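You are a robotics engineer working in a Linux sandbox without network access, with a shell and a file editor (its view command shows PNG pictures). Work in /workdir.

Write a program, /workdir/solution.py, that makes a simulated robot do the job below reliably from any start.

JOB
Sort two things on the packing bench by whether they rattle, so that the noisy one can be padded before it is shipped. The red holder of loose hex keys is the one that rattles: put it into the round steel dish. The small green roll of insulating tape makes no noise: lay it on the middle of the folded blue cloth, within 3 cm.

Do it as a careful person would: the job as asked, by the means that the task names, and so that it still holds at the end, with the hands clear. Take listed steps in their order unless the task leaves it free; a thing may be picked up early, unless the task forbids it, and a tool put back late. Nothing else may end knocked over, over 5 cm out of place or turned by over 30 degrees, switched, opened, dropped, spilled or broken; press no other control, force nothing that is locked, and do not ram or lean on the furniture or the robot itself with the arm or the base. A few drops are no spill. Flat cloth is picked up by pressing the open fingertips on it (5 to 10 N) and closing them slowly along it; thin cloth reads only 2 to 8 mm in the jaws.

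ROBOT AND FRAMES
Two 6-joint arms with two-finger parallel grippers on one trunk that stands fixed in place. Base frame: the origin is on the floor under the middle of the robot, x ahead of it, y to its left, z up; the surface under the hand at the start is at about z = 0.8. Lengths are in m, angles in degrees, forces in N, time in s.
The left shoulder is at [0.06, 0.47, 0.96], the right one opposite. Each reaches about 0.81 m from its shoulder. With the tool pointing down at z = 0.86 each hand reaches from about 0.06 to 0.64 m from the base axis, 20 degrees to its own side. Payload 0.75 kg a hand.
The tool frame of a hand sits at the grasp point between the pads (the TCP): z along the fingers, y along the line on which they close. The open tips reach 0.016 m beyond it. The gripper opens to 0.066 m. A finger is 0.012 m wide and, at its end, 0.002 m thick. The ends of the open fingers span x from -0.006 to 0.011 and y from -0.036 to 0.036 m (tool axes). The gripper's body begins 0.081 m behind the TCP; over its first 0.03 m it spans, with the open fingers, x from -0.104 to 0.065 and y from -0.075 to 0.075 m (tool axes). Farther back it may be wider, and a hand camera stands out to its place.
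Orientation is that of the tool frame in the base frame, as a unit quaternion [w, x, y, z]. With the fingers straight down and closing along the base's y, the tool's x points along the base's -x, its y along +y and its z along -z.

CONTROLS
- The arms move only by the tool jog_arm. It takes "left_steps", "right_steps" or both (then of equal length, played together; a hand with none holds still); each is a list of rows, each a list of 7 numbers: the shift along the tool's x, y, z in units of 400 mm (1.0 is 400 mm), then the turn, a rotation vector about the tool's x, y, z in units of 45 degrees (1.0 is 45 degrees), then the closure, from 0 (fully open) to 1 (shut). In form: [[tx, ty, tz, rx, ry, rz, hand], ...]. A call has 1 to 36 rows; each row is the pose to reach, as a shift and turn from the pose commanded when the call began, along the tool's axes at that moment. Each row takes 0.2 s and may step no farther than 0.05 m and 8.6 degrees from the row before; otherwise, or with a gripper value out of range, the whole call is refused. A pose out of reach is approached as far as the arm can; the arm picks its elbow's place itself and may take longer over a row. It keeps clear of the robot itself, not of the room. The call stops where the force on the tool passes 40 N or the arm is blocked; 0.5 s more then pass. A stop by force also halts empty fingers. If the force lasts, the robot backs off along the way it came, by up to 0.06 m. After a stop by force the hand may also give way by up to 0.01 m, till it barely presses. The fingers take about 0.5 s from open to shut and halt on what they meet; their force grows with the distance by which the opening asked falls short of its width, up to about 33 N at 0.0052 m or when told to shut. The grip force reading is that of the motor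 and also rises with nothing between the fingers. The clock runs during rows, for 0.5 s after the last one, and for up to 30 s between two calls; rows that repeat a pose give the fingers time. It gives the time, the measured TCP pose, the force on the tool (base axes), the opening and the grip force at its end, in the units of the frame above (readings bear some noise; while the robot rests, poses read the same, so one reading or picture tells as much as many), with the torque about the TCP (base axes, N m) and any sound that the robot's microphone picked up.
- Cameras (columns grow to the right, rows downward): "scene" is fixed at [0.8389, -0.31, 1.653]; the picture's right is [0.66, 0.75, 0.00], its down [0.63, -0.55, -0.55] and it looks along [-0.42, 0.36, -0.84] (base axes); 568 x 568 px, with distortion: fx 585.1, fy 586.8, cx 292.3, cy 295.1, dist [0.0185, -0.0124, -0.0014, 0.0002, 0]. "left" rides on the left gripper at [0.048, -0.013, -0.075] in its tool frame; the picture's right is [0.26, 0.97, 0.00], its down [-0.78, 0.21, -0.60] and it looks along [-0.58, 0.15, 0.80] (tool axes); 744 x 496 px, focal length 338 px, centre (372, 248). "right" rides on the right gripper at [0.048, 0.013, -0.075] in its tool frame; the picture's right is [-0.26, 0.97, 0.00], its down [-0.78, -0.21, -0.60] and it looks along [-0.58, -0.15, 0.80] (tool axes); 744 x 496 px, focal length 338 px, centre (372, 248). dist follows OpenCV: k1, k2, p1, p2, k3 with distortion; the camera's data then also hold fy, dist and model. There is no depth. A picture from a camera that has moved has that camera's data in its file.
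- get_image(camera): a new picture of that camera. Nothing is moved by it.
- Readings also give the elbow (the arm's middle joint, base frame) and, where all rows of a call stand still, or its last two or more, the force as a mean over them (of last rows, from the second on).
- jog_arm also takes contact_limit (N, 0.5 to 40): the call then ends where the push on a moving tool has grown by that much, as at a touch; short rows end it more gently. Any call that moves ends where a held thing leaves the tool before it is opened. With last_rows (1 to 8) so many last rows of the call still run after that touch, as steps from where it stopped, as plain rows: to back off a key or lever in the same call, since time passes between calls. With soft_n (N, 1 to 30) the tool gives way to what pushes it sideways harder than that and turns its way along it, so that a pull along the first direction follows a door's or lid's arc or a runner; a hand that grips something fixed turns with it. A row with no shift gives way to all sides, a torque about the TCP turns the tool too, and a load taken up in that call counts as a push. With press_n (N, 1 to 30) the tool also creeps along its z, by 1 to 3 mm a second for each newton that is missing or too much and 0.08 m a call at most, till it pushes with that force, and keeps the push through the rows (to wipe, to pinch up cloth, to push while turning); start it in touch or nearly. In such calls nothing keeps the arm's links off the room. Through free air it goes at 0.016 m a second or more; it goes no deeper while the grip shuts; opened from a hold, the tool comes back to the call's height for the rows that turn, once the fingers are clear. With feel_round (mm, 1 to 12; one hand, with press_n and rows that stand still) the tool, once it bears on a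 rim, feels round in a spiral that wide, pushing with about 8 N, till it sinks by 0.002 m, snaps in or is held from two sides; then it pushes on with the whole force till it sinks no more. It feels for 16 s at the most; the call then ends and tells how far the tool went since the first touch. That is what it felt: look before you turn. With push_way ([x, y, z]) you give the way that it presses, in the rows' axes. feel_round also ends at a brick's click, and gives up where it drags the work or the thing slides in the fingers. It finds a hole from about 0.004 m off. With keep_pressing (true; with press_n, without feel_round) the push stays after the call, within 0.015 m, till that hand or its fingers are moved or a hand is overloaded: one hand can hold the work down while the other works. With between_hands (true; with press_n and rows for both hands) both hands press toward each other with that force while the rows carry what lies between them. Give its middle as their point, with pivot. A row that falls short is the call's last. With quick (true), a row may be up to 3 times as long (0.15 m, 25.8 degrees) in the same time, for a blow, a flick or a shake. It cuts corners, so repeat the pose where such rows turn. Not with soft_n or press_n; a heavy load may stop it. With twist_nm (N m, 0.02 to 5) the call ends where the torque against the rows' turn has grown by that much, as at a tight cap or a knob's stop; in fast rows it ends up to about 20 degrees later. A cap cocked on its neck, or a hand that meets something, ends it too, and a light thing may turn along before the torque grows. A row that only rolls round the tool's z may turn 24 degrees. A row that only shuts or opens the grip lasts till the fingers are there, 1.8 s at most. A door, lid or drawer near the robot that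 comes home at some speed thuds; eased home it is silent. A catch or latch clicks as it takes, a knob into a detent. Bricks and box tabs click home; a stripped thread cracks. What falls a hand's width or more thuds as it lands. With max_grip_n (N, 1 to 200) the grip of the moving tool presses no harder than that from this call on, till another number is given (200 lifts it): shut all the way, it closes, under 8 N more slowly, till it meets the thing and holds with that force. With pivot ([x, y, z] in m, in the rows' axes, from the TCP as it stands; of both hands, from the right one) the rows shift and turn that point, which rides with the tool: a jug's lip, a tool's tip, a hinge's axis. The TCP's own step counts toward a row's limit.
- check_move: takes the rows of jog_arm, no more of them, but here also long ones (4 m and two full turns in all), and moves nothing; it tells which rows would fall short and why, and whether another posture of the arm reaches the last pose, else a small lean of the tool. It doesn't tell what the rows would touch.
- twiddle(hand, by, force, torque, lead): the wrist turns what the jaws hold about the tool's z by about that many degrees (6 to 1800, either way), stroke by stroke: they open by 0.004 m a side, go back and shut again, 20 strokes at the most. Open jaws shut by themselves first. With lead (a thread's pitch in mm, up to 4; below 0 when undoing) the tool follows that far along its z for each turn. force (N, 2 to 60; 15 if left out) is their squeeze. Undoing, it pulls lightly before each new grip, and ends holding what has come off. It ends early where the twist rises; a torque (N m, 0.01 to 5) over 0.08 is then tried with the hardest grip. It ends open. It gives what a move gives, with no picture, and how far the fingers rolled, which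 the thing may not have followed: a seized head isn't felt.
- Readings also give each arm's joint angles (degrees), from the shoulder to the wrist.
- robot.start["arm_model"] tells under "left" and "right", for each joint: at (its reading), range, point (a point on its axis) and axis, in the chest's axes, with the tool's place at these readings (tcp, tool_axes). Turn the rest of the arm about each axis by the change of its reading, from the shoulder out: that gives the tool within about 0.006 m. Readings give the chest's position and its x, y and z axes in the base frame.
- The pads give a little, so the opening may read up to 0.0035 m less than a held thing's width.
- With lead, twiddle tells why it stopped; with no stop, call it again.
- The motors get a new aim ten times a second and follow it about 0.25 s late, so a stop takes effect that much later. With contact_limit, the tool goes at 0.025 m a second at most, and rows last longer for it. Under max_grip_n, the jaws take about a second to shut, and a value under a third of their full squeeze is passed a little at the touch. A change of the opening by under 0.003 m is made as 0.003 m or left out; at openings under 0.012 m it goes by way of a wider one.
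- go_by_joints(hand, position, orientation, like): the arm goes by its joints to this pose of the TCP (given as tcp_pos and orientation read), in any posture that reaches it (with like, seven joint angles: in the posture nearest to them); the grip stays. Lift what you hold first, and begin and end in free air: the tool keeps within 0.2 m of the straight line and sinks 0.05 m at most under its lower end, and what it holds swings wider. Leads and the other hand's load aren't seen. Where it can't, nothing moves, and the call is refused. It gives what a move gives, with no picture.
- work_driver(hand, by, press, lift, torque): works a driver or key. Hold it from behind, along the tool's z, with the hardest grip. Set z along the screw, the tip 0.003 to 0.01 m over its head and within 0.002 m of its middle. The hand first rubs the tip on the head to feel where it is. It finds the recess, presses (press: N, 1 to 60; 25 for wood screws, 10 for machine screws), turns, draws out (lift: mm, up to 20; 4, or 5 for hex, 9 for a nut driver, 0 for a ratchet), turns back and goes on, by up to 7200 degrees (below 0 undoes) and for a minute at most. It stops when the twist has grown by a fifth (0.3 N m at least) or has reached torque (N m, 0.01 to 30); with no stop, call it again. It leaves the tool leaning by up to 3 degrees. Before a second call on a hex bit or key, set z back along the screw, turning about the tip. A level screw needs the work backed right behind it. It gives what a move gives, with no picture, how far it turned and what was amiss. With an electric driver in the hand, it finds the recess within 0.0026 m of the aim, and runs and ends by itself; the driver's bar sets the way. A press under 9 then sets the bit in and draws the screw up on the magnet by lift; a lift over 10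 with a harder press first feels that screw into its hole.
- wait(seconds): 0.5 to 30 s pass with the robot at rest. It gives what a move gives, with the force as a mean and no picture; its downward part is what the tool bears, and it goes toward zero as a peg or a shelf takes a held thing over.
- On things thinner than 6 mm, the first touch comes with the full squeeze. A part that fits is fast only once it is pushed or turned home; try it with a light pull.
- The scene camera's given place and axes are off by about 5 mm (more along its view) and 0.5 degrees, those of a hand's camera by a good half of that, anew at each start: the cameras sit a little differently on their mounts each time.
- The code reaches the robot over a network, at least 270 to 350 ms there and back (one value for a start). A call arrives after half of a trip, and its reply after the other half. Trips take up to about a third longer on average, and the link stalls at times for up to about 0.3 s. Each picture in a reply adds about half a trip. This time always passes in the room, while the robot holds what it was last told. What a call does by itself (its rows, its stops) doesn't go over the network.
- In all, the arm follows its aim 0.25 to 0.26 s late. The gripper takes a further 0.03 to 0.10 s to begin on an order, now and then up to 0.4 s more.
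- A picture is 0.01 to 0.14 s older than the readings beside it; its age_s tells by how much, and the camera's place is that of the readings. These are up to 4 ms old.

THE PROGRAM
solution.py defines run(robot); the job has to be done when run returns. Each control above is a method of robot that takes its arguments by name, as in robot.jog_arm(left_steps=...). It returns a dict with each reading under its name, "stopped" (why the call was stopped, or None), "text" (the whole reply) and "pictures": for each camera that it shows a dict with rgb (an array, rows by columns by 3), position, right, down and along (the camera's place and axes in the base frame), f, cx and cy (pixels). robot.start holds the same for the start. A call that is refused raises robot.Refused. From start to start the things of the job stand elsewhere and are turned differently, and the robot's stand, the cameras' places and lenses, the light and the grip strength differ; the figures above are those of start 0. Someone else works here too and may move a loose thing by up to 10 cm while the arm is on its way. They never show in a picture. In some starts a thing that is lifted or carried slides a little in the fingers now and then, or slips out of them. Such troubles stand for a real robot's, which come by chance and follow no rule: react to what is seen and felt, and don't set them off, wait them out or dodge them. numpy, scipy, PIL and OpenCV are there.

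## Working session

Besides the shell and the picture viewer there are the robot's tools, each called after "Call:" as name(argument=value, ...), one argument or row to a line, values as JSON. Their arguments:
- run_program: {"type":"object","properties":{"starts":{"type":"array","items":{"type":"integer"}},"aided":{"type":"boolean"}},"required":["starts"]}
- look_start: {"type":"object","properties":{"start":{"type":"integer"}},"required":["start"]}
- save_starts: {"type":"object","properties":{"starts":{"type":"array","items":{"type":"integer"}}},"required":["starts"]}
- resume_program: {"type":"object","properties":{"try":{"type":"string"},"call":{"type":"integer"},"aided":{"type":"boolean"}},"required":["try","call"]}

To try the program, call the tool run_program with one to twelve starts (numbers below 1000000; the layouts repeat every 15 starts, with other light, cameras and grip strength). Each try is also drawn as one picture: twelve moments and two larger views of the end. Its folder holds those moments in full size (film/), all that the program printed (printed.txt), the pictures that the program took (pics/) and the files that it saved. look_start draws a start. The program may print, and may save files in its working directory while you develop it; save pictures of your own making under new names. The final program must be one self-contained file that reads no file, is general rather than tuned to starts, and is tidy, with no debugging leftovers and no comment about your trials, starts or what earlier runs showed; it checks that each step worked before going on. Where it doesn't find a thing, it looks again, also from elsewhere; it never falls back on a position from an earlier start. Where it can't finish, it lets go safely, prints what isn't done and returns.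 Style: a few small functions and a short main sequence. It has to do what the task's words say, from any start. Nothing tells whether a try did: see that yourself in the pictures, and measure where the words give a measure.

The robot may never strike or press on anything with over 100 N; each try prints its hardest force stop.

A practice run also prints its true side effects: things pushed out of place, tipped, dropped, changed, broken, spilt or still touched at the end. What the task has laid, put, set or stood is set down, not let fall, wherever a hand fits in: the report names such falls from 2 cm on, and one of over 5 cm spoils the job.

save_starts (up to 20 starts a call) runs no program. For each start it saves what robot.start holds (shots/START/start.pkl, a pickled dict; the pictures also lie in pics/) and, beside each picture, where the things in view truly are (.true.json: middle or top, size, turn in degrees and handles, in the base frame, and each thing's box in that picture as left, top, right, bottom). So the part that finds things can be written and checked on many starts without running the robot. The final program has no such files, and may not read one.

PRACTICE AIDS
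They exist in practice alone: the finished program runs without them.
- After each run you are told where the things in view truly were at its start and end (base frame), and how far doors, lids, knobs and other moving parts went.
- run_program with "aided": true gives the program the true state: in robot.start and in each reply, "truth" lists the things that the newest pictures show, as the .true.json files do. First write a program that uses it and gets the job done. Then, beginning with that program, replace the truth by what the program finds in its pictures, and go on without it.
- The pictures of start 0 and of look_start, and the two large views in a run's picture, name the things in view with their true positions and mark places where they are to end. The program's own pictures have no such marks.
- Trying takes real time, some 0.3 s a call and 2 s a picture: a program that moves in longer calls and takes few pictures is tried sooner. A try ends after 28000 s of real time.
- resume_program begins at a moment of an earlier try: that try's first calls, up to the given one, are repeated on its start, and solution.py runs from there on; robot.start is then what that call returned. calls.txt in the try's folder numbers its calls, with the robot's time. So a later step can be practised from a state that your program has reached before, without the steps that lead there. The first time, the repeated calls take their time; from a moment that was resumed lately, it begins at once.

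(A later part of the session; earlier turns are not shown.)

View /tmp/m_h.png

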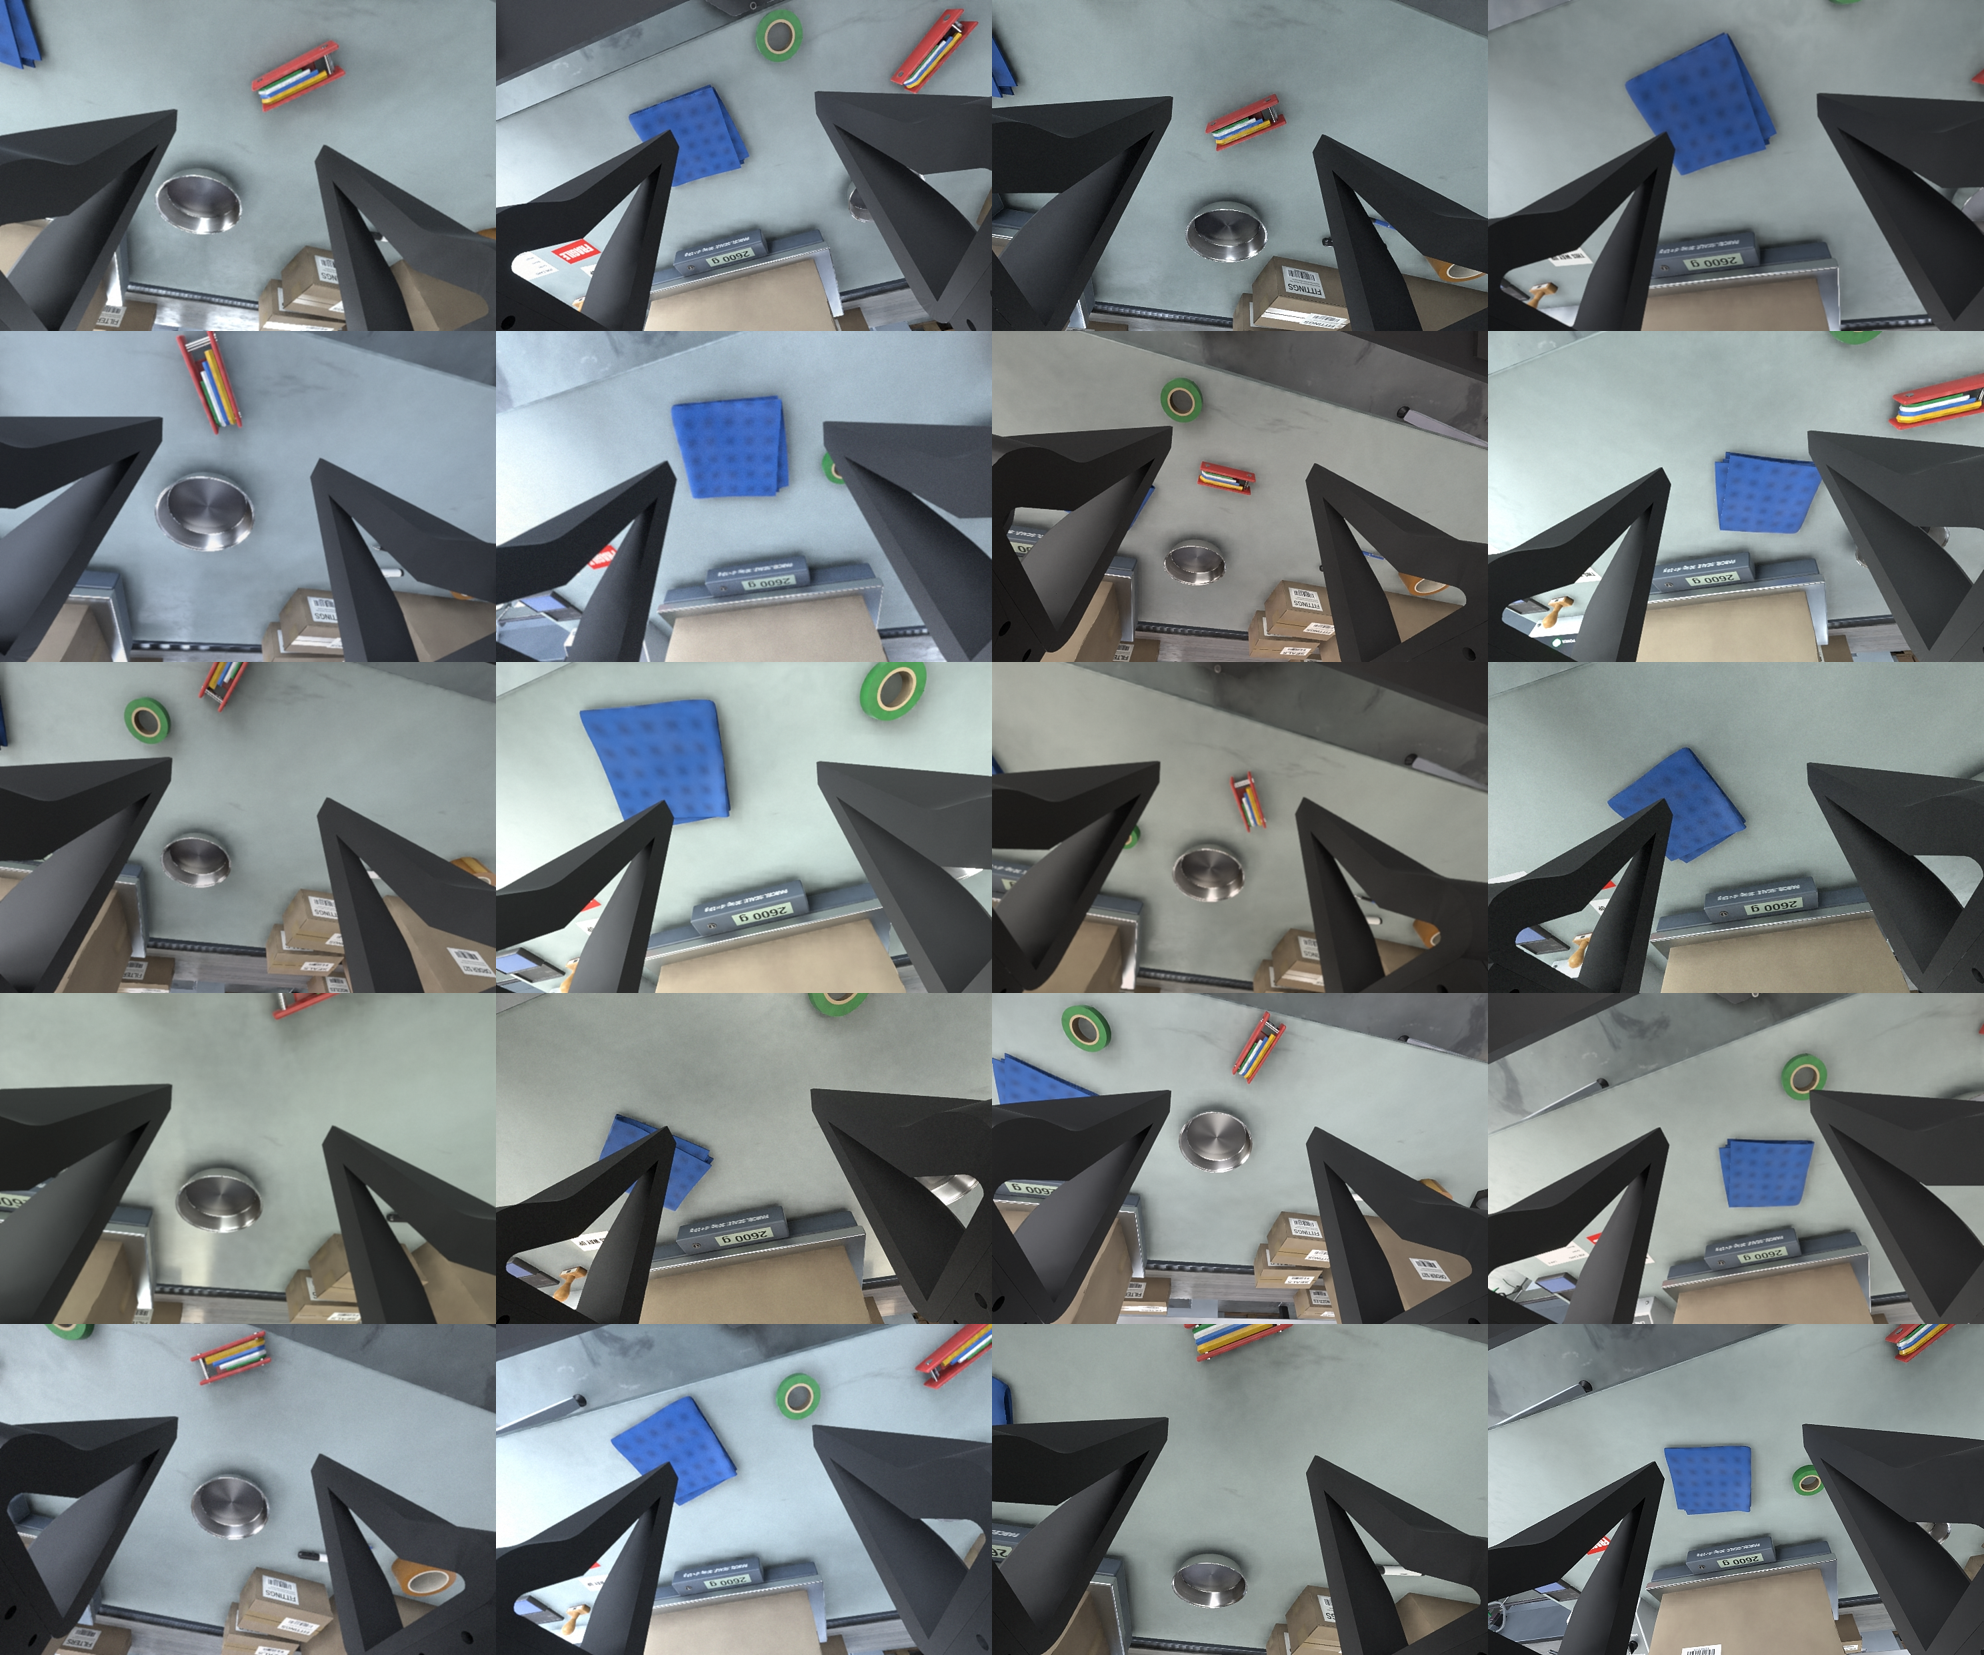

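```bash
cd /workdir; python3 -c "
import json,pickle
for i in range(20):
    s=pickle.load(open(f'shots/{i}/start.pkl','rb'))
    t=json.load(open(f'shots/{i}/pics/000_scene.true.json'))['things']
    print(i,'L',s['left_tcp_pos'],'R',s['right_tcp_pos'],'cam',s['pictures']['scene']['position'],s['pictures']['scene']['f'], s['pictures']['left']['f'])
    print('   ',' | '.join(f\"{x['name'][:6]} {x.get('centre')} {x.get('yaw')}\" if 'size' in x else str(x) for x in t))
"
```

```text
0 L [0.3173, 0.1577, 1.0278] R [0.3217, -0.1472, 1.0492] cam [ 0.8389 -0.31    1.653 ] 585.1 337.6
    hex ke [0.375, 0.106, 0.814] -51.0 | steel  [0.565, 0.213, 0.821] -47.0 | insula [0.334, -0.113, 0.809] 151.0 | folded [0.564, -0.161, 0.81] 175.0
1 L [0.3401, 0.1, 1.0271] R [0.2619, -0.1251, 1.0832] cam [ 0.8809 -0.1793  1.6159] 583.9 337.6
    hex ke [0.353, 0.154, 0.814] 134.0 | steel  [0.597, 0.078, 0.821] 138.0 | insula [0.257, -0.053, 0.809] 160.0 | folded [0.363, -0.236, 0.81] 179.0
2 L [0.3208, 0.1508, 1.0279] R [0.3294, -0.1299, 1.0277] cam [0.9289 0.4236 1.4482] 641.9 337.6
    hex ke [0.399, 0.179, 0.814] 131.0 | steel  [0.613, 0.207, 0.821] -151.0 | insula [0.271, -0.017, 0.809] 113.0 | folded [0.382, -0.21, 0.81] -171.0 | {'name': 'tare key', 'centre': [0.645, -0.375, 0.85], 'handles': [[0.645, -0.375, 0.851]], 'moves': 'slides', 'axis': [0.0, 0.0, -1.0], 'now': -0.0, 'shut_open': [0.0, 0.002]}
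3 L [0.3225, 0.1457, 1.0284] R [0.313, -0.1652, 1.0528] cam [ 0.7795 -0.5672  1.4288] 627.7 337.6
    hex ke [0.34, 0.128, 0.814] -151.0 | steel  [0.522, 0.142, 0.821] 62.0 | insula [0.472, -0.059, 0.809] 155.0 | folded [0.415, -0.219, 0.81] 170.0
4 L [0.2632, 0.1232, 1.1022] R [0.3454, -0.0764, 1.0269] cam [1.0282 0.0776 1.5559] 571.2 337.6
    hex ke [0.442, 0.153, 0.814] 89.0 | steel  [0.688, 0.132, 0.821] -103.0 | insula [0.323, 0.055, 0.809] -111.0 | folded [0.544, -0.085, 0.81] -21.0
5 L [0.2922, 0.2008, 1.1098] R [0.3337, -0.1191, 1.0276] cam [0.9961 0.711  1.6897] 774.2 337.6
    hex ke [0.261, 0.172, 0.814] -22.0 | steel  [0.617, 0.161, 0.821] 154.0 | insula [0.354, 0.063, 0.809] 160.0 | folded [0.361, -0.226, 0.81] 77.0 | {'name': 'tare key', 'centre': [0.645, -0.275, 0.85], 'handles': [[0.645, -0.275, 0.851]], 'moves': 'slides', 'axis': [0.0, 0.0, -1.0], 'now': -0.0, 'shut_open': [0.0, 0.002]}
6 L [0.2735, 0.0981, 1.0897] R [0.3567, -0.2184, 1.0286] cam [0.9035 0.2702 1.5805] 549.7 337.6
    hex ke [0.399, 0.158, 0.814] -147.0 | steel  [0.572, 0.123, 0.821] 22.0 | insula [0.532, -0.061, 0.809] 0.0 | folded [0.481, -0.335, 0.81] 110.0 | {'name': 'tare key', 'centre': [0.695, -0.325, 0.85], 'handles': [[0.695, -0.325, 0.851]], 'moves': 'slides', 'axis': [0.0, 0.0, -1.0], 'now': -0.0, 'shut_open': [0.0, 0.002]}
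7 L [0.34, 0.0989, 1.0273] R [0.3235, -0.1439, 1.0278] cam [0.7679 0.4972 1.5139] 524.5 337.6
    hex ke [0.278, 0.157, 0.814] -57.0 | steel  [0.607, 0.11, 0.821] 33.0 | insula [0.297, -0.021, 0.809] 90.0 | folded [0.467, -0.335, 0.81] -140.0 | {'name': 'tare key', 'centre': [0.645, -0.325, 0.85], 'handles': [[0.645, -0.325, 0.851]], 'moves': 'slides', 'axis': [0.0, 0.0, -1.0], 'now': -0.0, 'shut_open': [0.0, 0.002], 'box': [50, 292, 60, 298]}
8 L [0.29, 0.2038, 1.1451] R [0.2771, -0.0864, 1.0731] cam [0.7436 0.6102 1.4955] 606.0 337.6
    hex ke [0.326, 0.253, 0.814] 159.0 | steel  [0.512, 0.21, 0.821] -161.0 | insula [0.348, -0.015, 0.809] -109.0 | folded [0.51, -0.118, 0.81] -18.0
9 L [0.3309, 0.2559, 1.0901] R [0.2757, -0.0911, 1.0803] cam [ 1.0194 -0.0152  1.5286] 549.7 337.6
    hex ke [0.315, 0.213, 0.814] -57.0 | steel  [0.557, 0.274, 0.821] 24.0 | insula [0.325, -0.01, 0.809] 5.0 | folded [0.38, -0.222, 0.81] 104.0
10 L [0.368, 0.1985, 1.0276] R [0.2819, -0.0704, 1.0931] cam [0.6589 0.6731 1.5151] 497.4 337.6
    hex ke [0.312, 0.187, 0.814] 120.0 | steel  [0.737, 0.216, 0.821] -174.0 | insula [0.529, 0.013, 0.809] -169.0 | folded [0.485, -0.174, 0.81] 76.0
11 L [0.2964, 0.1937, 1.1106] R [0.274, -0.0944, 1.0701] cam [ 0.5575 -0.6126  1.5075] 506.5 337.6
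    hex ke [0.443, 0.222, 0.814] -61.0 | steel  [0.679, 0.201, 0.821] -2.0 | insula [0.504, 0.006, 0.809] 147.0 | folded [0.34, -0.12, 0.81] -7.0
12 L [0.4224, 0.2675, 1.0274] R [0.2773, -0.0853, 1.0588] cam [ 0.4367 -0.5998  1.483 ] 597.7 337.6
    hex ke [0.371, 0.115, 0.814] -61.0 | steel  [0.685, 0.298, 0.821] 41.0 | insula [0.403, -0.026, 0.809] 159.0 | folded [0.575, -0.1, 0.81] -14.0
13 L [0.2946, 0.1972, 1.1081] R [0.2804, -0.0749, 1.0757] cam [1.0365 0.4502 1.3984] 706.0 337.6
    hex ke [0.498, 0.189, 0.814] -46.0 | steel  [0.715, 0.172, 0.821] 143.0 | insula [0.41, 0.084, 0.809] -156.0 | folded [0.449, -0.159, 0.81] 107.0
14 L [0.2874, 0.2072, 1.1312] R [0.3357, -0.1122, 1.0273] cam [ 0.9376 -0.3982  1.9031] 774.2 337.6
    hex ke [0.328, 0.055, 0.814] 178.0 | steel  [0.563, 0.272, 0.821] 173.0 | insula [0.465, 0.075, 0.809] -35.0 | folded [0.458, -0.127, 0.81] -94.0 | {'name': 'tare key', 'centre': [0.645, -0.275, 0.85], 'handles': [[0.645, -0.275, 0.851]], 'moves': 'slides', 'axis': [0.0, 0.0, -1.0], 'now': -0.0, 'shut_open': [0.0, 0.002]}
15 L [0.3133, 0.1662, 1.1062] R [0.2634, -0.1215, 1.0969] cam [0.8717 0.2375 1.6859] 650.5 337.6
    hex ke [0.375, 0.106, 0.814] -51.0 | steel  [0.565, 0.213, 0.821] -47.0 | insula [0.334, -0.113, 0.809] 151.0 | folded [0.564, -0.161, 0.81] 175.0
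16 L [0.3285, 0.1328, 1.0279] R [0.3297, -0.129, 1.0282] cam [0.9389 0.3077 1.4455] 667.6 337.6
    hex ke [0.353, 0.154, 0.814] 135.0 | steel  [0.597, 0.078, 0.821] 138.0 | insula [0.257, -0.053, 0.809] 160.0 | folded [0.363, -0.236, 0.81] 180.0 | {'name': 'tare key', 'centre': [0.645, -0.375, 0.85], 'handles': [[0.645, -0.375, 0.851]], 'moves': 'slides', 'axis': [0.0, 0.0, -1.0], 'now': -0.0, 'shut_open': [0.0, 0.002]}
17 L [0.2677, 0.1134, 1.0979] R [0.2699, -0.1071, 1.0981] cam [ 0.7179 -0.362   1.6603] 497.3 337.6
    hex ke [0.399, 0.179, 0.814] 131.0 | steel  [0.613, 0.207, 0.821] -151.0 | insula [0.271, -0.017, 0.809] 113.0 | folded [0.382, -0.21, 0.81] -171.0
18 L [0.312, 0.1679, 1.1162] R [0.329, -0.1304, 1.0576] cam [0.9304 0.1223 1.5361] 683.8 337.6
    hex ke [0.34, 0.128, 0.814] -151.0 | steel  [0.522, 0.142, 0.821] 62.0 | insula [0.472, -0.059, 0.809] 155.0 | folded [0.415, -0.219, 0.81] 170.0
19 L [0.3619, 0.2104, 1.0545] R [0.3407, -0.0945, 1.0271] cam [0.9574 1.0821 2.0246] 774.2 337.6
    hex ke [0.442, 0.153, 0.814] 89.0 | steel  [0.688, 0.132, 0.821] -103.0 | insula [0.323, 0.055, 0.809] -111.0 | folded [0.544, -0.085, 0.81] -21.0
```

Call:
save_starts(
  starts=[20,21,22,23,24,25,26,27,28,29,30,31,32,33,34,35,36,37,38,39],
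)

```text
shots/20: start.pkl, pics/000_scene.true.json, pics/000_right.true.json, pics/000_left.true.json
shots/21: start.pkl, pics/000_scene.true.json, pics/000_right.true.json, pics/000_left.true.json
shots/22: start.pkl, pics/000_scene.true.json, pics/000_right.true.json, pics/000_left.true.json
shots/23: start.pkl, pics/000_scene.true.json, pics/000_right.true.json, pics/000_left.true.json
shots/24: start.pkl, pics/000_scene.true.json, pics/000_right.true.json, pics/000_left.true.json
shots/25: start.pkl, pics/000_scene.true.json, pics/000_right.true.json, pics/000_left.true.json
shots/26: start.pkl, pics/000_scene.true.json, pics/000_right.true.json, pics/000_left.true.json
shots/27: start.pkl, pics/000_scene.true.json, pics/000_right.true.json, pics/000_left.true.json
shots/28: start.pkl, pics/000_scene.true.json, pics/000_right.true.json, pics/000_left.true.json
shots/29: start.pkl, pics/000_scene.true.json, pics/000_right.true.json, pics/000_left.true.json
shots/30: start.pkl, pics/000_scene.true.json, pics/000_right.true.json, pics/000_left.true.json
shots/31: start.pkl, pics/000_scene.true.json, pics/000_right.true.json, pics/000_left.true.json
shots/32: start.pkl, pics/000_scene.true.json, pics/000_right.true.json, pics/000_left.true.json
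shots/33: start.pkl, pics/000_scene.true.json, pics/000_right.true.json, pics/000_left.true.json
shots/34: start.pkl, pics/000_scene.true.json, pics/000_right.true.json, pics/000_left.true.json
shots/35: start.pkl, pics/000_scene.true.json, pics/000_right.true.json, pics/000_left.true.json
shots/36: start.pkl, pics/000_scene.true.json, pics/000_right.true.json, pics/000_left.true.json
shots/37: start.pkl, pics/000_scene.true.json, pics/000_right.true.json, pics/000_left.true.json
shots/38: start.pkl, pics/000_scene.true.json, pics/000_right.true.json, pics/000_left.true.json
shots/39: start.pkl, pics/000_scene.true.json, pics/000_right.true.json, pics/000_left.true.json
```

Call:
save_starts(
  starts=[40,41,42,43,44,45,46,47,48,49,50,51,52,53,54,55,56,57,58,59],
)

```text
shots/40: start.pkl, pics/000_scene.true.json, pics/000_right.true.json, pics/000_left.true.json
shots/41: start.pkl, pics/000_scene.true.json, pics/000_right.true.json, pics/000_left.true.json
shots/42: start.pkl, pics/000_scene.true.json, pics/000_right.true.json, pics/000_left.true.json
shots/43: start.pkl, pics/000_scene.true.json, pics/000_right.true.json, pics/000_left.true.json
shots/44: start.pkl, pics/000_scene.true.json, pics/000_right.true.json, pics/000_left.true.json
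shots/45: start.pkl, pics/000_scene.true.json, pics/000_right.true.json, pics/000_left.true.json
shots/46: start.pkl, pics/000_scene.true.json, pics/000_right.true.json, pics/000_left.true.json
shots/47: start.pkl, pics/000_scene.true.json, pics/000_right.true.json, pics/000_left.true.json
shots/48: start.pkl, pics/000_scene.true.json, pics/000_right.true.json, pics/000_left.true.json
shots/49: start.pkl, pics/000_scene.true.json, pics/000_right.true.json, pics/000_left.true.json
shots/50: start.pkl, pics/000_scene.true.json, pics/000_right.true.json, pics/000_left.true.json
shots/51: start.pkl, pics/000_scene.true.json, pics/000_right.true.json, pics/000_left.true.json
shots/52: start.pkl, pics/000_scene.true.json, pics/000_right.true.json, pics/000_left.true.json
shots/53: start.pkl, pics/000_scene.true.json, pics/000_right.true.json, pics/000_left.true.json
shots/54: start.pkl, pics/000_scene.true.json, pics/000_right.true.json, pics/000_left.true.json
shots/55: start.pkl, pics/000_scene.true.json, pics/000_right.true.json, pics/000_left.true.json
shots/56: start.pkl, pics/000_scene.true.json, pics/000_right.true.json, pics/000_left.true.json
shots/57: start.pkl, pics/000_scene.true.json, pics/000_right.true.json, pics/000_left.true.json
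shots/58: start.pkl, pics/000_scene.true.json, pics/000_right.true.json, pics/000_left.true.json
shots/59: start.pkl, pics/000_scene.true.json, pics/000_right.true.json, pics/000_left.true.json
```

```bash
mkdir -p /workdir/dev; cd /workdir; cat > solution.py <<'EOF'
import numpy as np, pickle
from scipy.spatial.transform import Rotation as Rot

def pose(s, hand):
    w, x, y, z = s[hand + '_orientation']
    return np.array(s[hand + '_tcp_pos']), Rot.from_quat([x, y, z, w]).as_matrix()

DOWN = np.diag([-1., 1, -1])
def frame(head, tilt):
    return Rot.from_euler('z', head, degrees=True).as_matrix() @ Rot.from_euler('y', -tilt, degrees=True).as_matrix() @ DOWN

class A:
    def __init__(s, robot):
        s.r = robot; s.s = robot.start; s.log = []; s.grip = {'left': 0, 'right': 0}
    def move(s, hand, p, R, grip=None, step=0.03, **kw):
        p0, R0 = pose(s.s, hand)
        d = R0.T @ (np.array(p) - p0); w = Rot.from_matrix(R0.T @ R).as_rotvec(degrees=True)
        n = int(max(1, np.ceil(np.linalg.norm(d) / step), np.ceil(np.linalg.norm(w) / 7)))
        if grip is not None: s.grip[hand] = grip
        rows = [[*(d * k / n / .4), *(w * k / n / 45), s.grip[hand]] for k in range(1, n + 1)]
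        rows.append(rows[-1])
        s.s = s.r.jog_arm(**{hand + '_steps': [[float(v) for v in r] for r in rows]}, **kw)
        p1, R1 = pose(s.s, hand)
        print(hand, 'n', n, 't', s.s['time_s'], 'err', np.round((p1 - p) * 1000, 1), np.round(Rot.from_matrix(R1 @ R.T).as_rotvec(degrees=True), 1), s.s['stopped'], s.s[hand + '_ft_force'], s.s[hand + '_gripper_width'], list(s.s.get('pictures', {})))
    def look(s, cam):
        r = s.r.get_image(camera=cam)
        s.log.append((cam, dict(s.s, pictures=None), r))
        return r

def run(robot):
    a = A(robot)
    T = {t['name']: t for t in robot.start['truth']} if isinstance(robot.start['truth'], list) else robot.start['truth']
    print(T)
    h = T['hex key set']; c = np.array(h['centre']); yaw = h['yaw']
    yaw = (yaw + 30 + 90) % 180 - 90 - 30
    for k, (dz, tilt) in enumerate(((0.15, 0), (0.10, 0), (0.06, 0), (0.04, 0), (0.06, 25), (0.06, 40))):
        a.move('left', c + [0, 0, dz], frame(yaw, tilt))
        if k == 0: print(a.s['text']); print(list(a.s))
        r = a.look('left')
        if k == 0: print(r['text']); print(list(r))
    a.look('scene')
    d = np.array(T['steel parts dish']['centre'])
    a.move('left', c + [0, 0, .15], frame(yaw, 30))
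    for dz in (0.12, 0.06):
        a.move('left', d + [0, 0, dz], frame(-27, 30)); a.look('left')
    a.move('left', [0.3, 0.3, 1.0], frame(0, 0))
    c = np.array(T['insulating tape']['centre'])
    for dz in (0.15, 0.10, 0.06, 0.04):
        a.move('right', c + [0, 0, dz], frame(45, 0)); a.look('right')
    a.move('right', c + [0, 0, 0.04], frame(45, 0), grip=0.4); a.look('right')
    a.move('right', c + [0, 0, 0.1], frame(45, 0), grip=1.0); a.look('right'); a.look('scene')
    pickle.dump(a.log, open('log.pkl', 'wb'))
EOF
```

```text
(no output)
```

Call:
run_program(
  starts=[0],
  aided=true,
)

```text
start 0: the program ran to its end; ended at 37 s after 32 calls; force stops 0; side effects: none; picture: runs/004_start0/film.png
truly, at the start (base frame, m): hex key set middle [0.375, 0.106, 0.814], turned -51.0 degrees; steel parts dish middle [0.565, 0.213, 0.821], turned -47.0 degrees; insulating tape middle [0.334, -0.113, 0.809], turned 151.0 degrees; folded cleaning cloth middle [0.564, -0.161, 0.81], turned 175.0 degrees
truly, at the end (base frame, m): hex key set middle [0.319, 0.039, 0.814], turned -41.0 degrees; steel parts dish middle [0.565, 0.213, 0.821], turned -47.0 degrees; insulating tape middle [0.334, -0.113, 0.809], turned 151.0 degrees; folded cleaning cloth middle [0.564, -0.161, 0.81], turned 175.0 degrees; tare key middle [0.695, -0.325, 0.85], slid to -0.0 (shut 0.0, open 0.002); pen middle [0.58, 0.55, 0.805], turned -96.0 degrees
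truly, parts that move: tare key slides from 0 (shut) to 2 (open) mm: -0 at the start, -0 to -0 on the way, -0 at the end
0.903, -0.001]
left_ft_force: [-12.3, 12.5, -3.0]
left_ft_torque: [0.17, 0.3, 0.08]
left_gripper_width: 0.0659
left_gripper_force: 0.0
left_joint angles: [49.2, 24.6, 0.0, 73.1, 0.1, 82.3, -1.8]
left_elbow: [0.1769, 0.334, 1.2081]
right_tcp_pos: [0.3216, -0.1473, 1.0495]
right_orientation: [-0.004, -0.001, 1.0, -0.005]
right_ft_force: [-2.7, -4.3, -3.3]
right_ft_torque: [0.25, -0.13, 0.01]
right_gripper_width: 0.0659
right_gripper_force: 0.1
right_joint angles: [51.0, 11.5, 0.0, 77.1, 0.0, 92.2, 50.8]
right_elbow: [0.1351, -0.378, 1.2419]
left joints allow a turn about the tool's z of: [170.0, -170.0]
chest position: [-0.0, 0.0, 0.96]
chest axes: [[1.0, 0.0, 0.0], [0.0, 1.0, 0.0], [0.0, 0.0, 1.0]]
['stopped', 'text', 'time_s', 'left_tcp_pos', 'left_orientation', 'left_ft_force', 'left_ft_torque', 'left_gripper_width', 'left_gripper_force', 'left_joint angles', 'left_elbow', 'right_tcp_pos', 'right_orientation', 'right_ft_force', 'right_ft_torque', 'right_gripper_width', 'right_gripper_force', 'right_joint angles', 'right_elbow', "left joints allow a turn about the tool's z of", 'chest position', 'chest axes', 'truth', 'pictures']
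taken
['stopped', 'text', 'taken', 'truth', 'pictures']
left n 2 t 4.5 err [ 3.7 -5.1  4.2] [-0.6 -0.4  0.1] None [2.3, -3.4, 5.7] 0.0659 []
left n 2 t 6.5 err [ 0.3 -0.4  1.2] [-0.1  0.  -0.4] None [2.1, -3.4, 5.6] 0.0659 []
left n 1 t 8.2 err [ 0.2  0.5 -1.7] [-0.1  0.  -0.2] None [1.7, -3.9, 5.2] 0.0659 []
left n 4 t 10.5 err [ -0.9   0.7 -16.2] [1.9 1.1 0.4] None [9.9, -12.7, -4.6] 0.0659 []
left n 3 t 12.7 err [-0.7  0.8  0.5] [-0.4  0.   0.1] None [10.4, -11.1, -4.9] 0.0659 []
left n 3 t 15.4 err [-2.8  1.6 -3.6] [0.6 0.2 0.3] None [0.0, 1.8, -8.7] 0.0659 []
left n 8 t 18.1 err [-1.1 -3.6 11.5] [-1.6 -0.8 -0.7] None [-16.4, 7.7, -3.0] 0.0659 []
left n 3 t 20.1 err [ 6.3 -1.   8.2] [-0.4 -0.4 -0.1] None [4.2, -2.6, 6.0] 0.0659 []
left n 11 t 23.9 err [-0.2 -1.1 -8.6] [0.6 0.2 0.3] None [11.3, -7.4, 1.1] 0.0659 []
right n 7 t 26.3 err [ 1.3 -0.1  5.7] [ 0.7 -0.6 -0.4] None [1.4, 1.7, 6.0] 0.0659 []
right n 2 t 28.2 err [-1.2  1.3  2. ] [-0.3  0.   0. ] None [0.1, -1.1, 4.1] 0.0659 []
right n 2 t 30.2 err [-0.2  2.5  0.4] [-0.   0.1  0.3] None [1.2, 1.9, 5.4] 0.0659 []
right n 1 t 31.9 err [-0.8  0.5 -0.9] [ 0.2 -0.3  0.2] None [2.7, 3.7, 5.8] 0.0659 []
right n 1 t 33.7 err [-0.5 -2.4 -2.8] [-0.3  0.   0.2] None [-4.3, -5.5, 2.1] 0.0402 []
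right n 3 t 35.7 err [ -0.1  -3.  -17.8] [-1.7  1.8 -0.2] None [-1.0, -1.4, -8.5] 0.0 []
```

```bash
cd /workdir/runs/004_start0; ls . pics film; head -c 1500 printed.txt; cat calls.txt | head -8 | cut -c1-250; python3 -c "
from PIL import Image
import glob
f=sorted(glob.glob('pics/*.png'))
f=[x for x in f if '000_' not in x]
M=Image.new('RGB',(496*4,331*4))
for n,x in enumerate(f):
    im=Image.open(x); im.thumbnail((496,331))
    M.paste(im,(496*(n%4),331*(n//4)))
M.save(f'/tmp/m_h.png')
"
```

```text
.:
calls.txt
film
film.png
log.pkl
pics
printed.txt
solution.py

film:
00_0s.png
01_7s.png
02_7s.png
03_13s.png
04_14s.png
05_20s.png
06_20s.png
07_26s.png
08_32s.png
09_37s.png
10_37s.png
11_37s.png

pics:
000_left.json
000_left.png
000_right.json
000_right.png
000_scene.json
000_scene.png
002_left.json
002_left.png
004_left.json
004_left.png
007_left.json
007_left.png
009_left.json
009_left.png
011_left.json
011_left.png
014_left.json
014_left.png
015_scene.json
015_scene.png
018_left.json
018_left.png
021_left.json
021_left.png
025_right.json
025_right.png
027_right.json
027_right.png
029_right.json
029_right.png
032_right.json
032_right.png
034_right.json
034_right.png
036_right.json
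036_right.png
037_scene.json
037_scene.png
{'hex key set': {'name': 'hex key set', 'centre': [0.375, 0.106, 0.814], 'size': [0.105, 0.036, 0.028], 'yaw': -51.0, 'tilt': 0, 'foot_top_z': [0.8, 0.828]}, 'steel parts dish': {'name': 'steel parts dish', 'centre': [0.565, 0.213, 0.821], 'size': [0.15, 0.146, 0.042], 'yaw': -47.0, 'tilt': 0, 'foot_top_z': [0.8, 0.842]}, 'insulating tape': {'name': 'insulating tape', 'centre': [0.334, -0.113, 0.809], 'size': [0.062, 0.062, 0.019], 'yaw': 151.0, 'tilt': 0, 'foot_top_z': [0.8, 0.819]}, 'folded cleaning cloth': {'name': 'folded cleaning cloth', 'centre': [0.564, -0.161, 0.81], 'size': [0.161, 0.168, 0.02], 'yaw': 175.0, 'tilt': 0, 'foot_top_z': [0.8, 0.82]}}
left n 8 t 2.6 err [-4.1  3.1  4. ] [-0.1  0.   0.1] None [-12.3, 12.5, -3.0] 0.0659 []
time_s: 2.6
left_tcp_pos: [0.3709, 0.1091, 0.968]
left_orientation: [0.0, 0.43, 0.903, -0.001]
left_ft_force: [-12.3, 12.5, -3.0]
left_ft_torque: [0.17, 0.3, 0.08]
left_gripper_width: 0.0659
left_gripper_force: 0.0
left_joint angles: [49.2, 24.6, 0.0, 73.1, 0.1, 82.3, -1.8]
left_elbow: [0.1769, 0.334, 1.2081]
right_tcp_pos: [0.3216, -0.1473, 1.0495]
right_orientation: [-0.004, -0.001, 1.0, -0.005]
right_ft_force: [-2.7, -4.3, -3.3]
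right_ft_torque: [0.25, -0.13, 0.01]
right_gripper_width: 0.0659
right_gripper_force: 0.1
right_joint angles: [51.0, 11.5, 0.0, 77.1, 0.0, 92.2, 50.8]
right_elbow: [0.1351, -0.378, 1.2419]
left joints allow a turn about the tool's z of: [170.0, -170.0]
chest position: [-0.0, 0.0, 0.96]
chest axes: [[1.0, 0.0, 1 2.6 s jog_arm
2 2.9 s get_image
3 4.5 s jog_arm
4 4.9 s get_image
5 6.5 s jog_arm
6 6.9 s get_image
7 8.2 s jog_arm
8 8.5 s get_image
```

View /tmp/m_h.png

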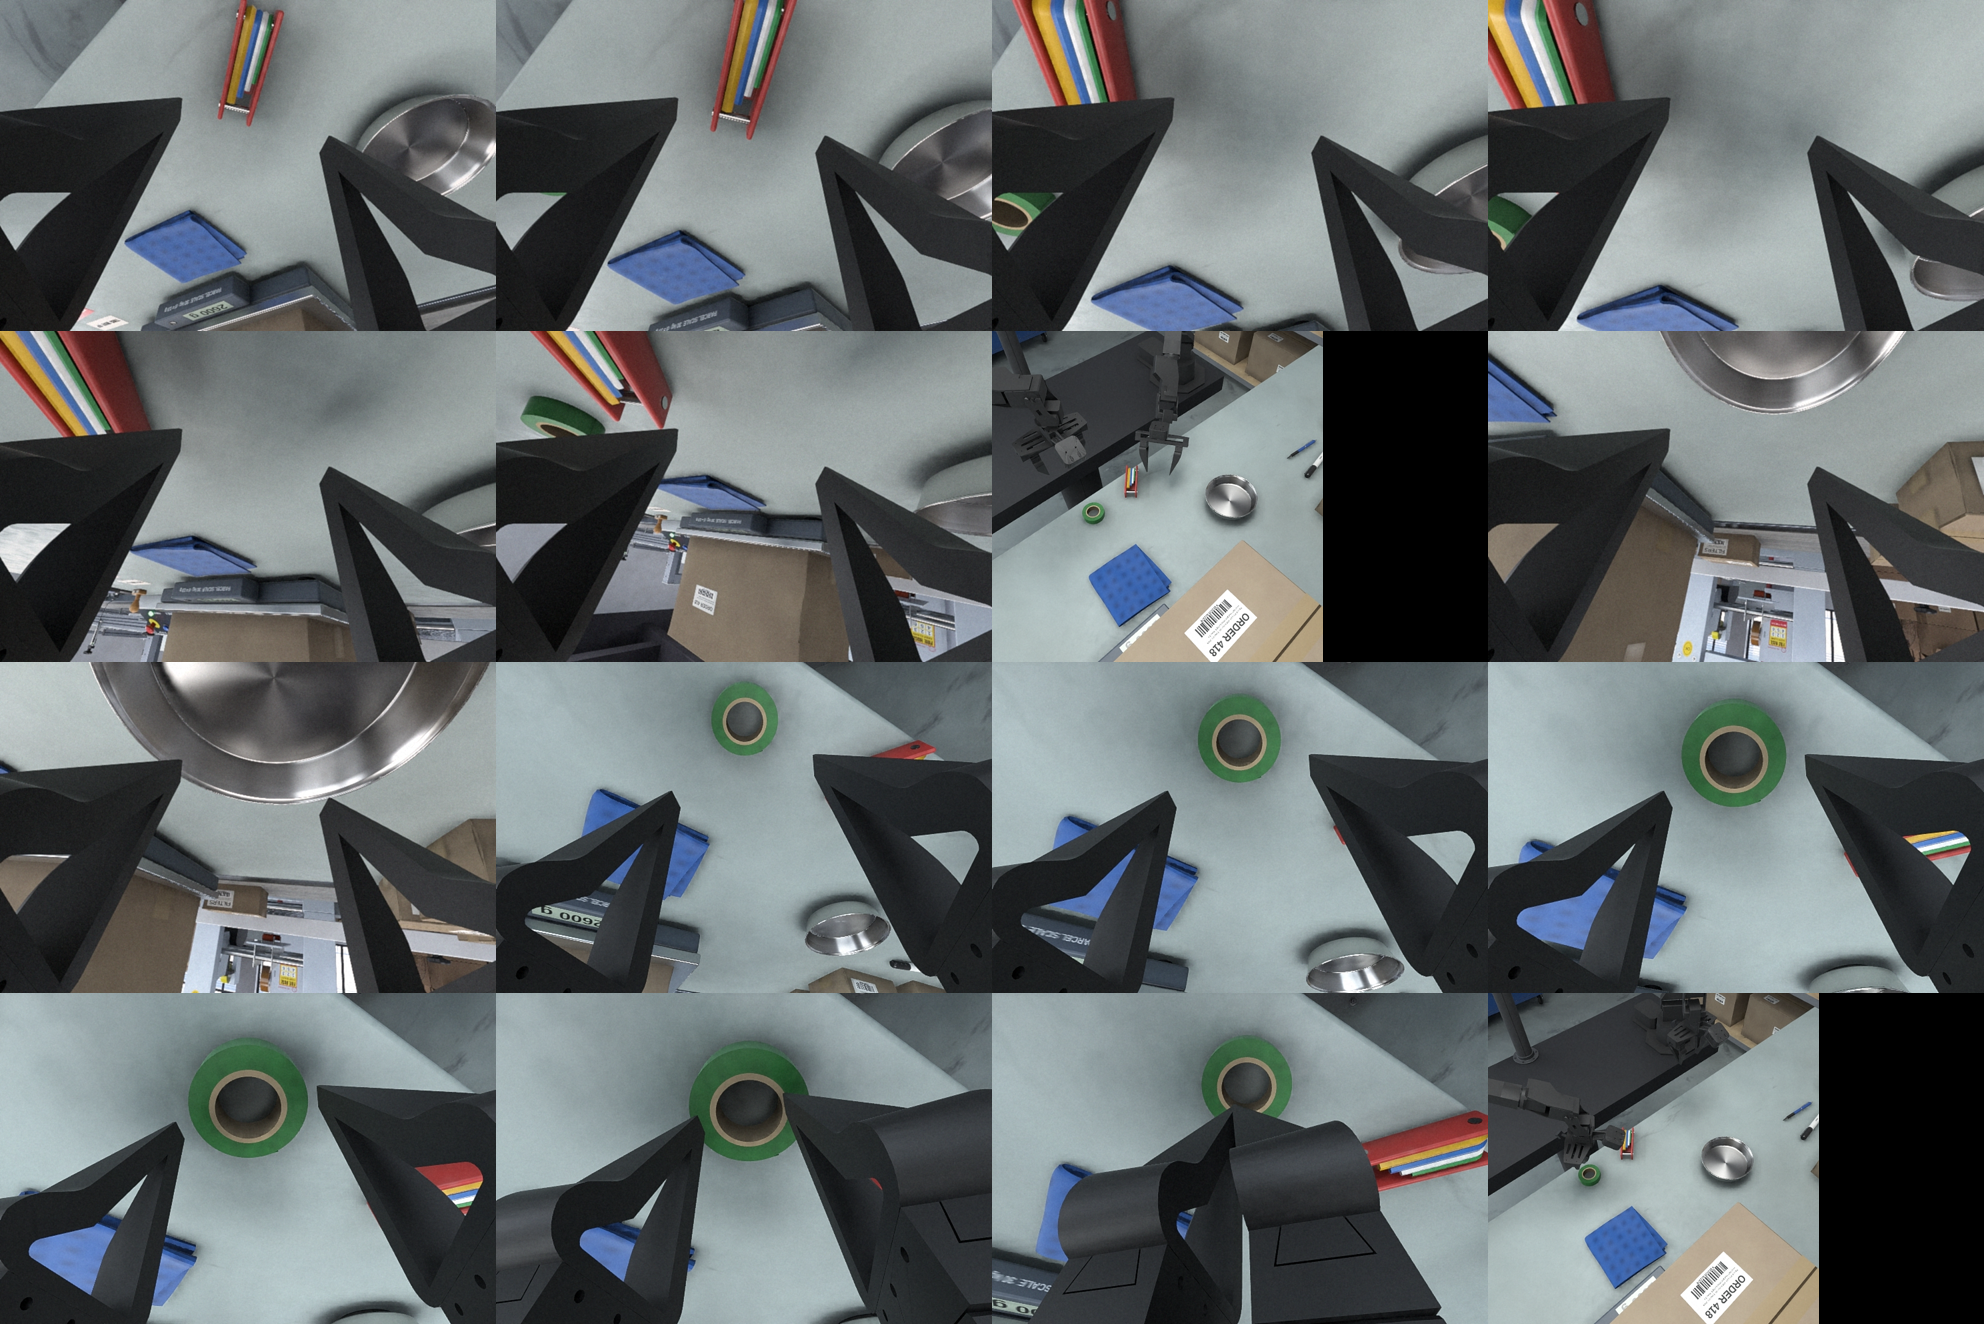

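View /workdir/runs/004_start0/film.png

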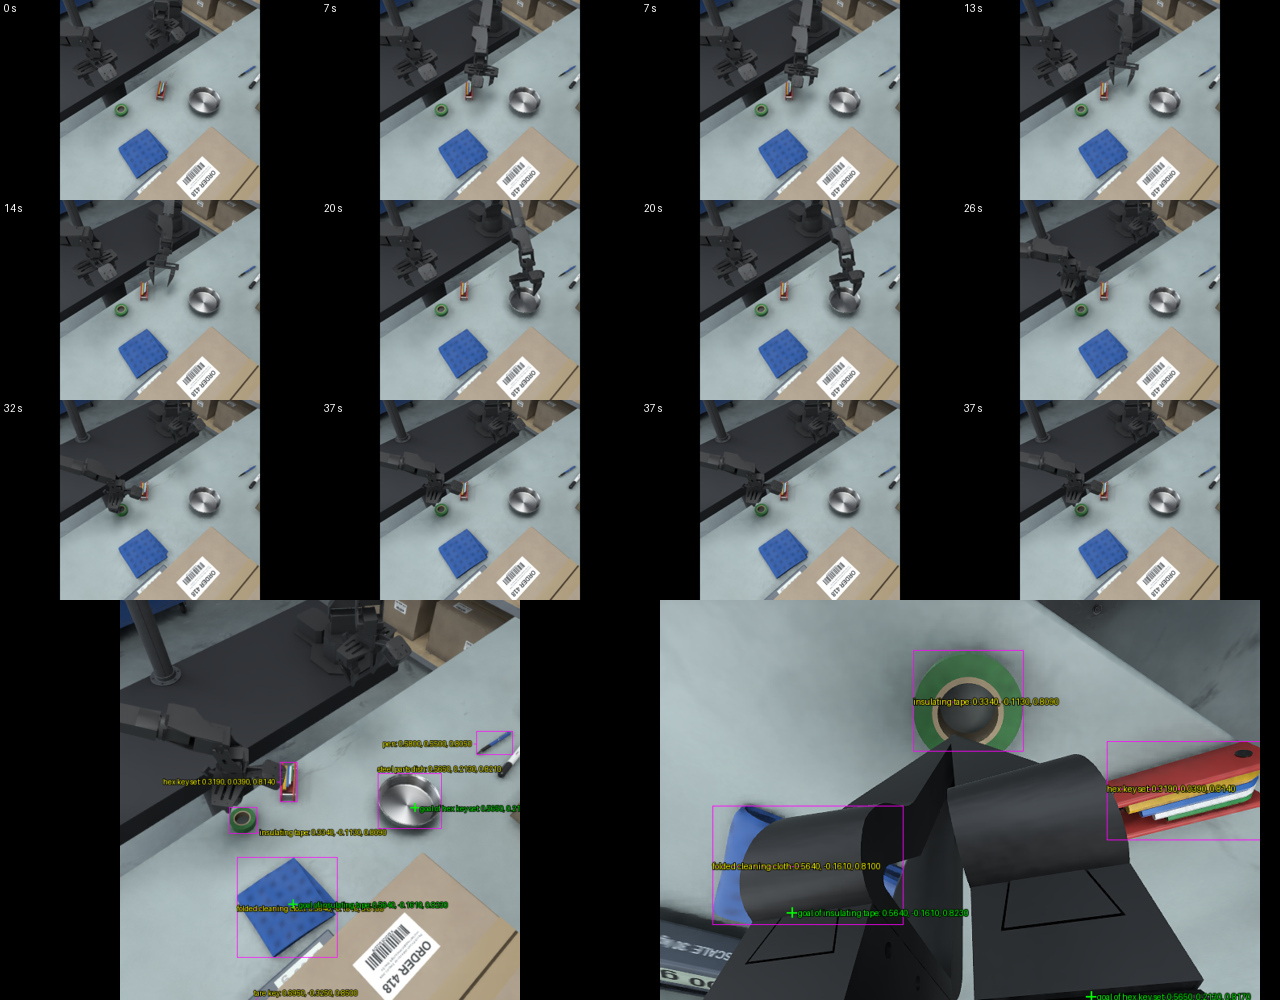

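```bash
cd /workdir; python3 -c "
import pickle,numpy as np
from collections import Counter
c=Counter()
for i in range(60):
    s=pickle.load(open(f'shots/{i}/start.pkl','rb'))
    for k,p in s['pictures'].items():
        c[(k,p.get('model'),p['rgb'].shape,tuple(sorted(p)))]+=1
    if i%10==0: print(s['pictures']['scene'].get('dist'), s['left_gripper_width'])
for k,v in c.items(): print(k,v)
from PIL import Image
M=Image.new('RGB',(1500,900))
def put(f,box,at,sc):
    im=Image.open(f).crop(box); im=im.resize((int(im.width*sc),int(im.height*sc)),Image.LANCZOS); M.paste(im,at)
put('runs/004_start0/pics/004_left.png',(280,0,480,230),(0,0),2)
put('runs/004_start0/pics/036_right.png',(520,150,744,330),(400,0),2.5)
put('shots/13/pics/000_scene.png',(310,355,440,440),(960,0),4)
put('runs/004_start0/pics/032_right.png',(200,50,560,280),(0,460),1.9)
put('runs/004_start0/pics/002_left.png',(200,100,560,280),(700,460),2.2)
M.save('/tmp/m.png')
"
```

```text
[ 0.0185 -0.0124 -0.0014  0.0002  0.    ] 0.0659
[ 0.0185 -0.0124 -0.0014  0.0002  0.    ] 0.0661
[ 0.0185 -0.0124 -0.0014  0.0002  0.    ] 0.066
[ 0.0185 -0.0124 -0.0014  0.0002  0.    ] 0.066
[ 0.0185 -0.0124 -0.0014  0.0002  0.    ] 0.0661
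[ 0.0185 -0.0124 -0.0014  0.0002  0.    ] 0.0659
('scene', 'radial', (568, 568, 3), ('age_s', 'along', 'cx', 'cy', 'dist', 'down', 'f', 'fy', 'model', 'position', 'rgb', 'right')) 60
('right', None, (496, 744, 3), ('age_s', 'along', 'cx', 'cy', 'down', 'f', 'position', 'rgb', 'right')) 60
('left', None, (496, 744, 3), ('age_s', 'along', 'cx', 'cy', 'down', 'f', 'position', 'rgb', 'right')) 60
```

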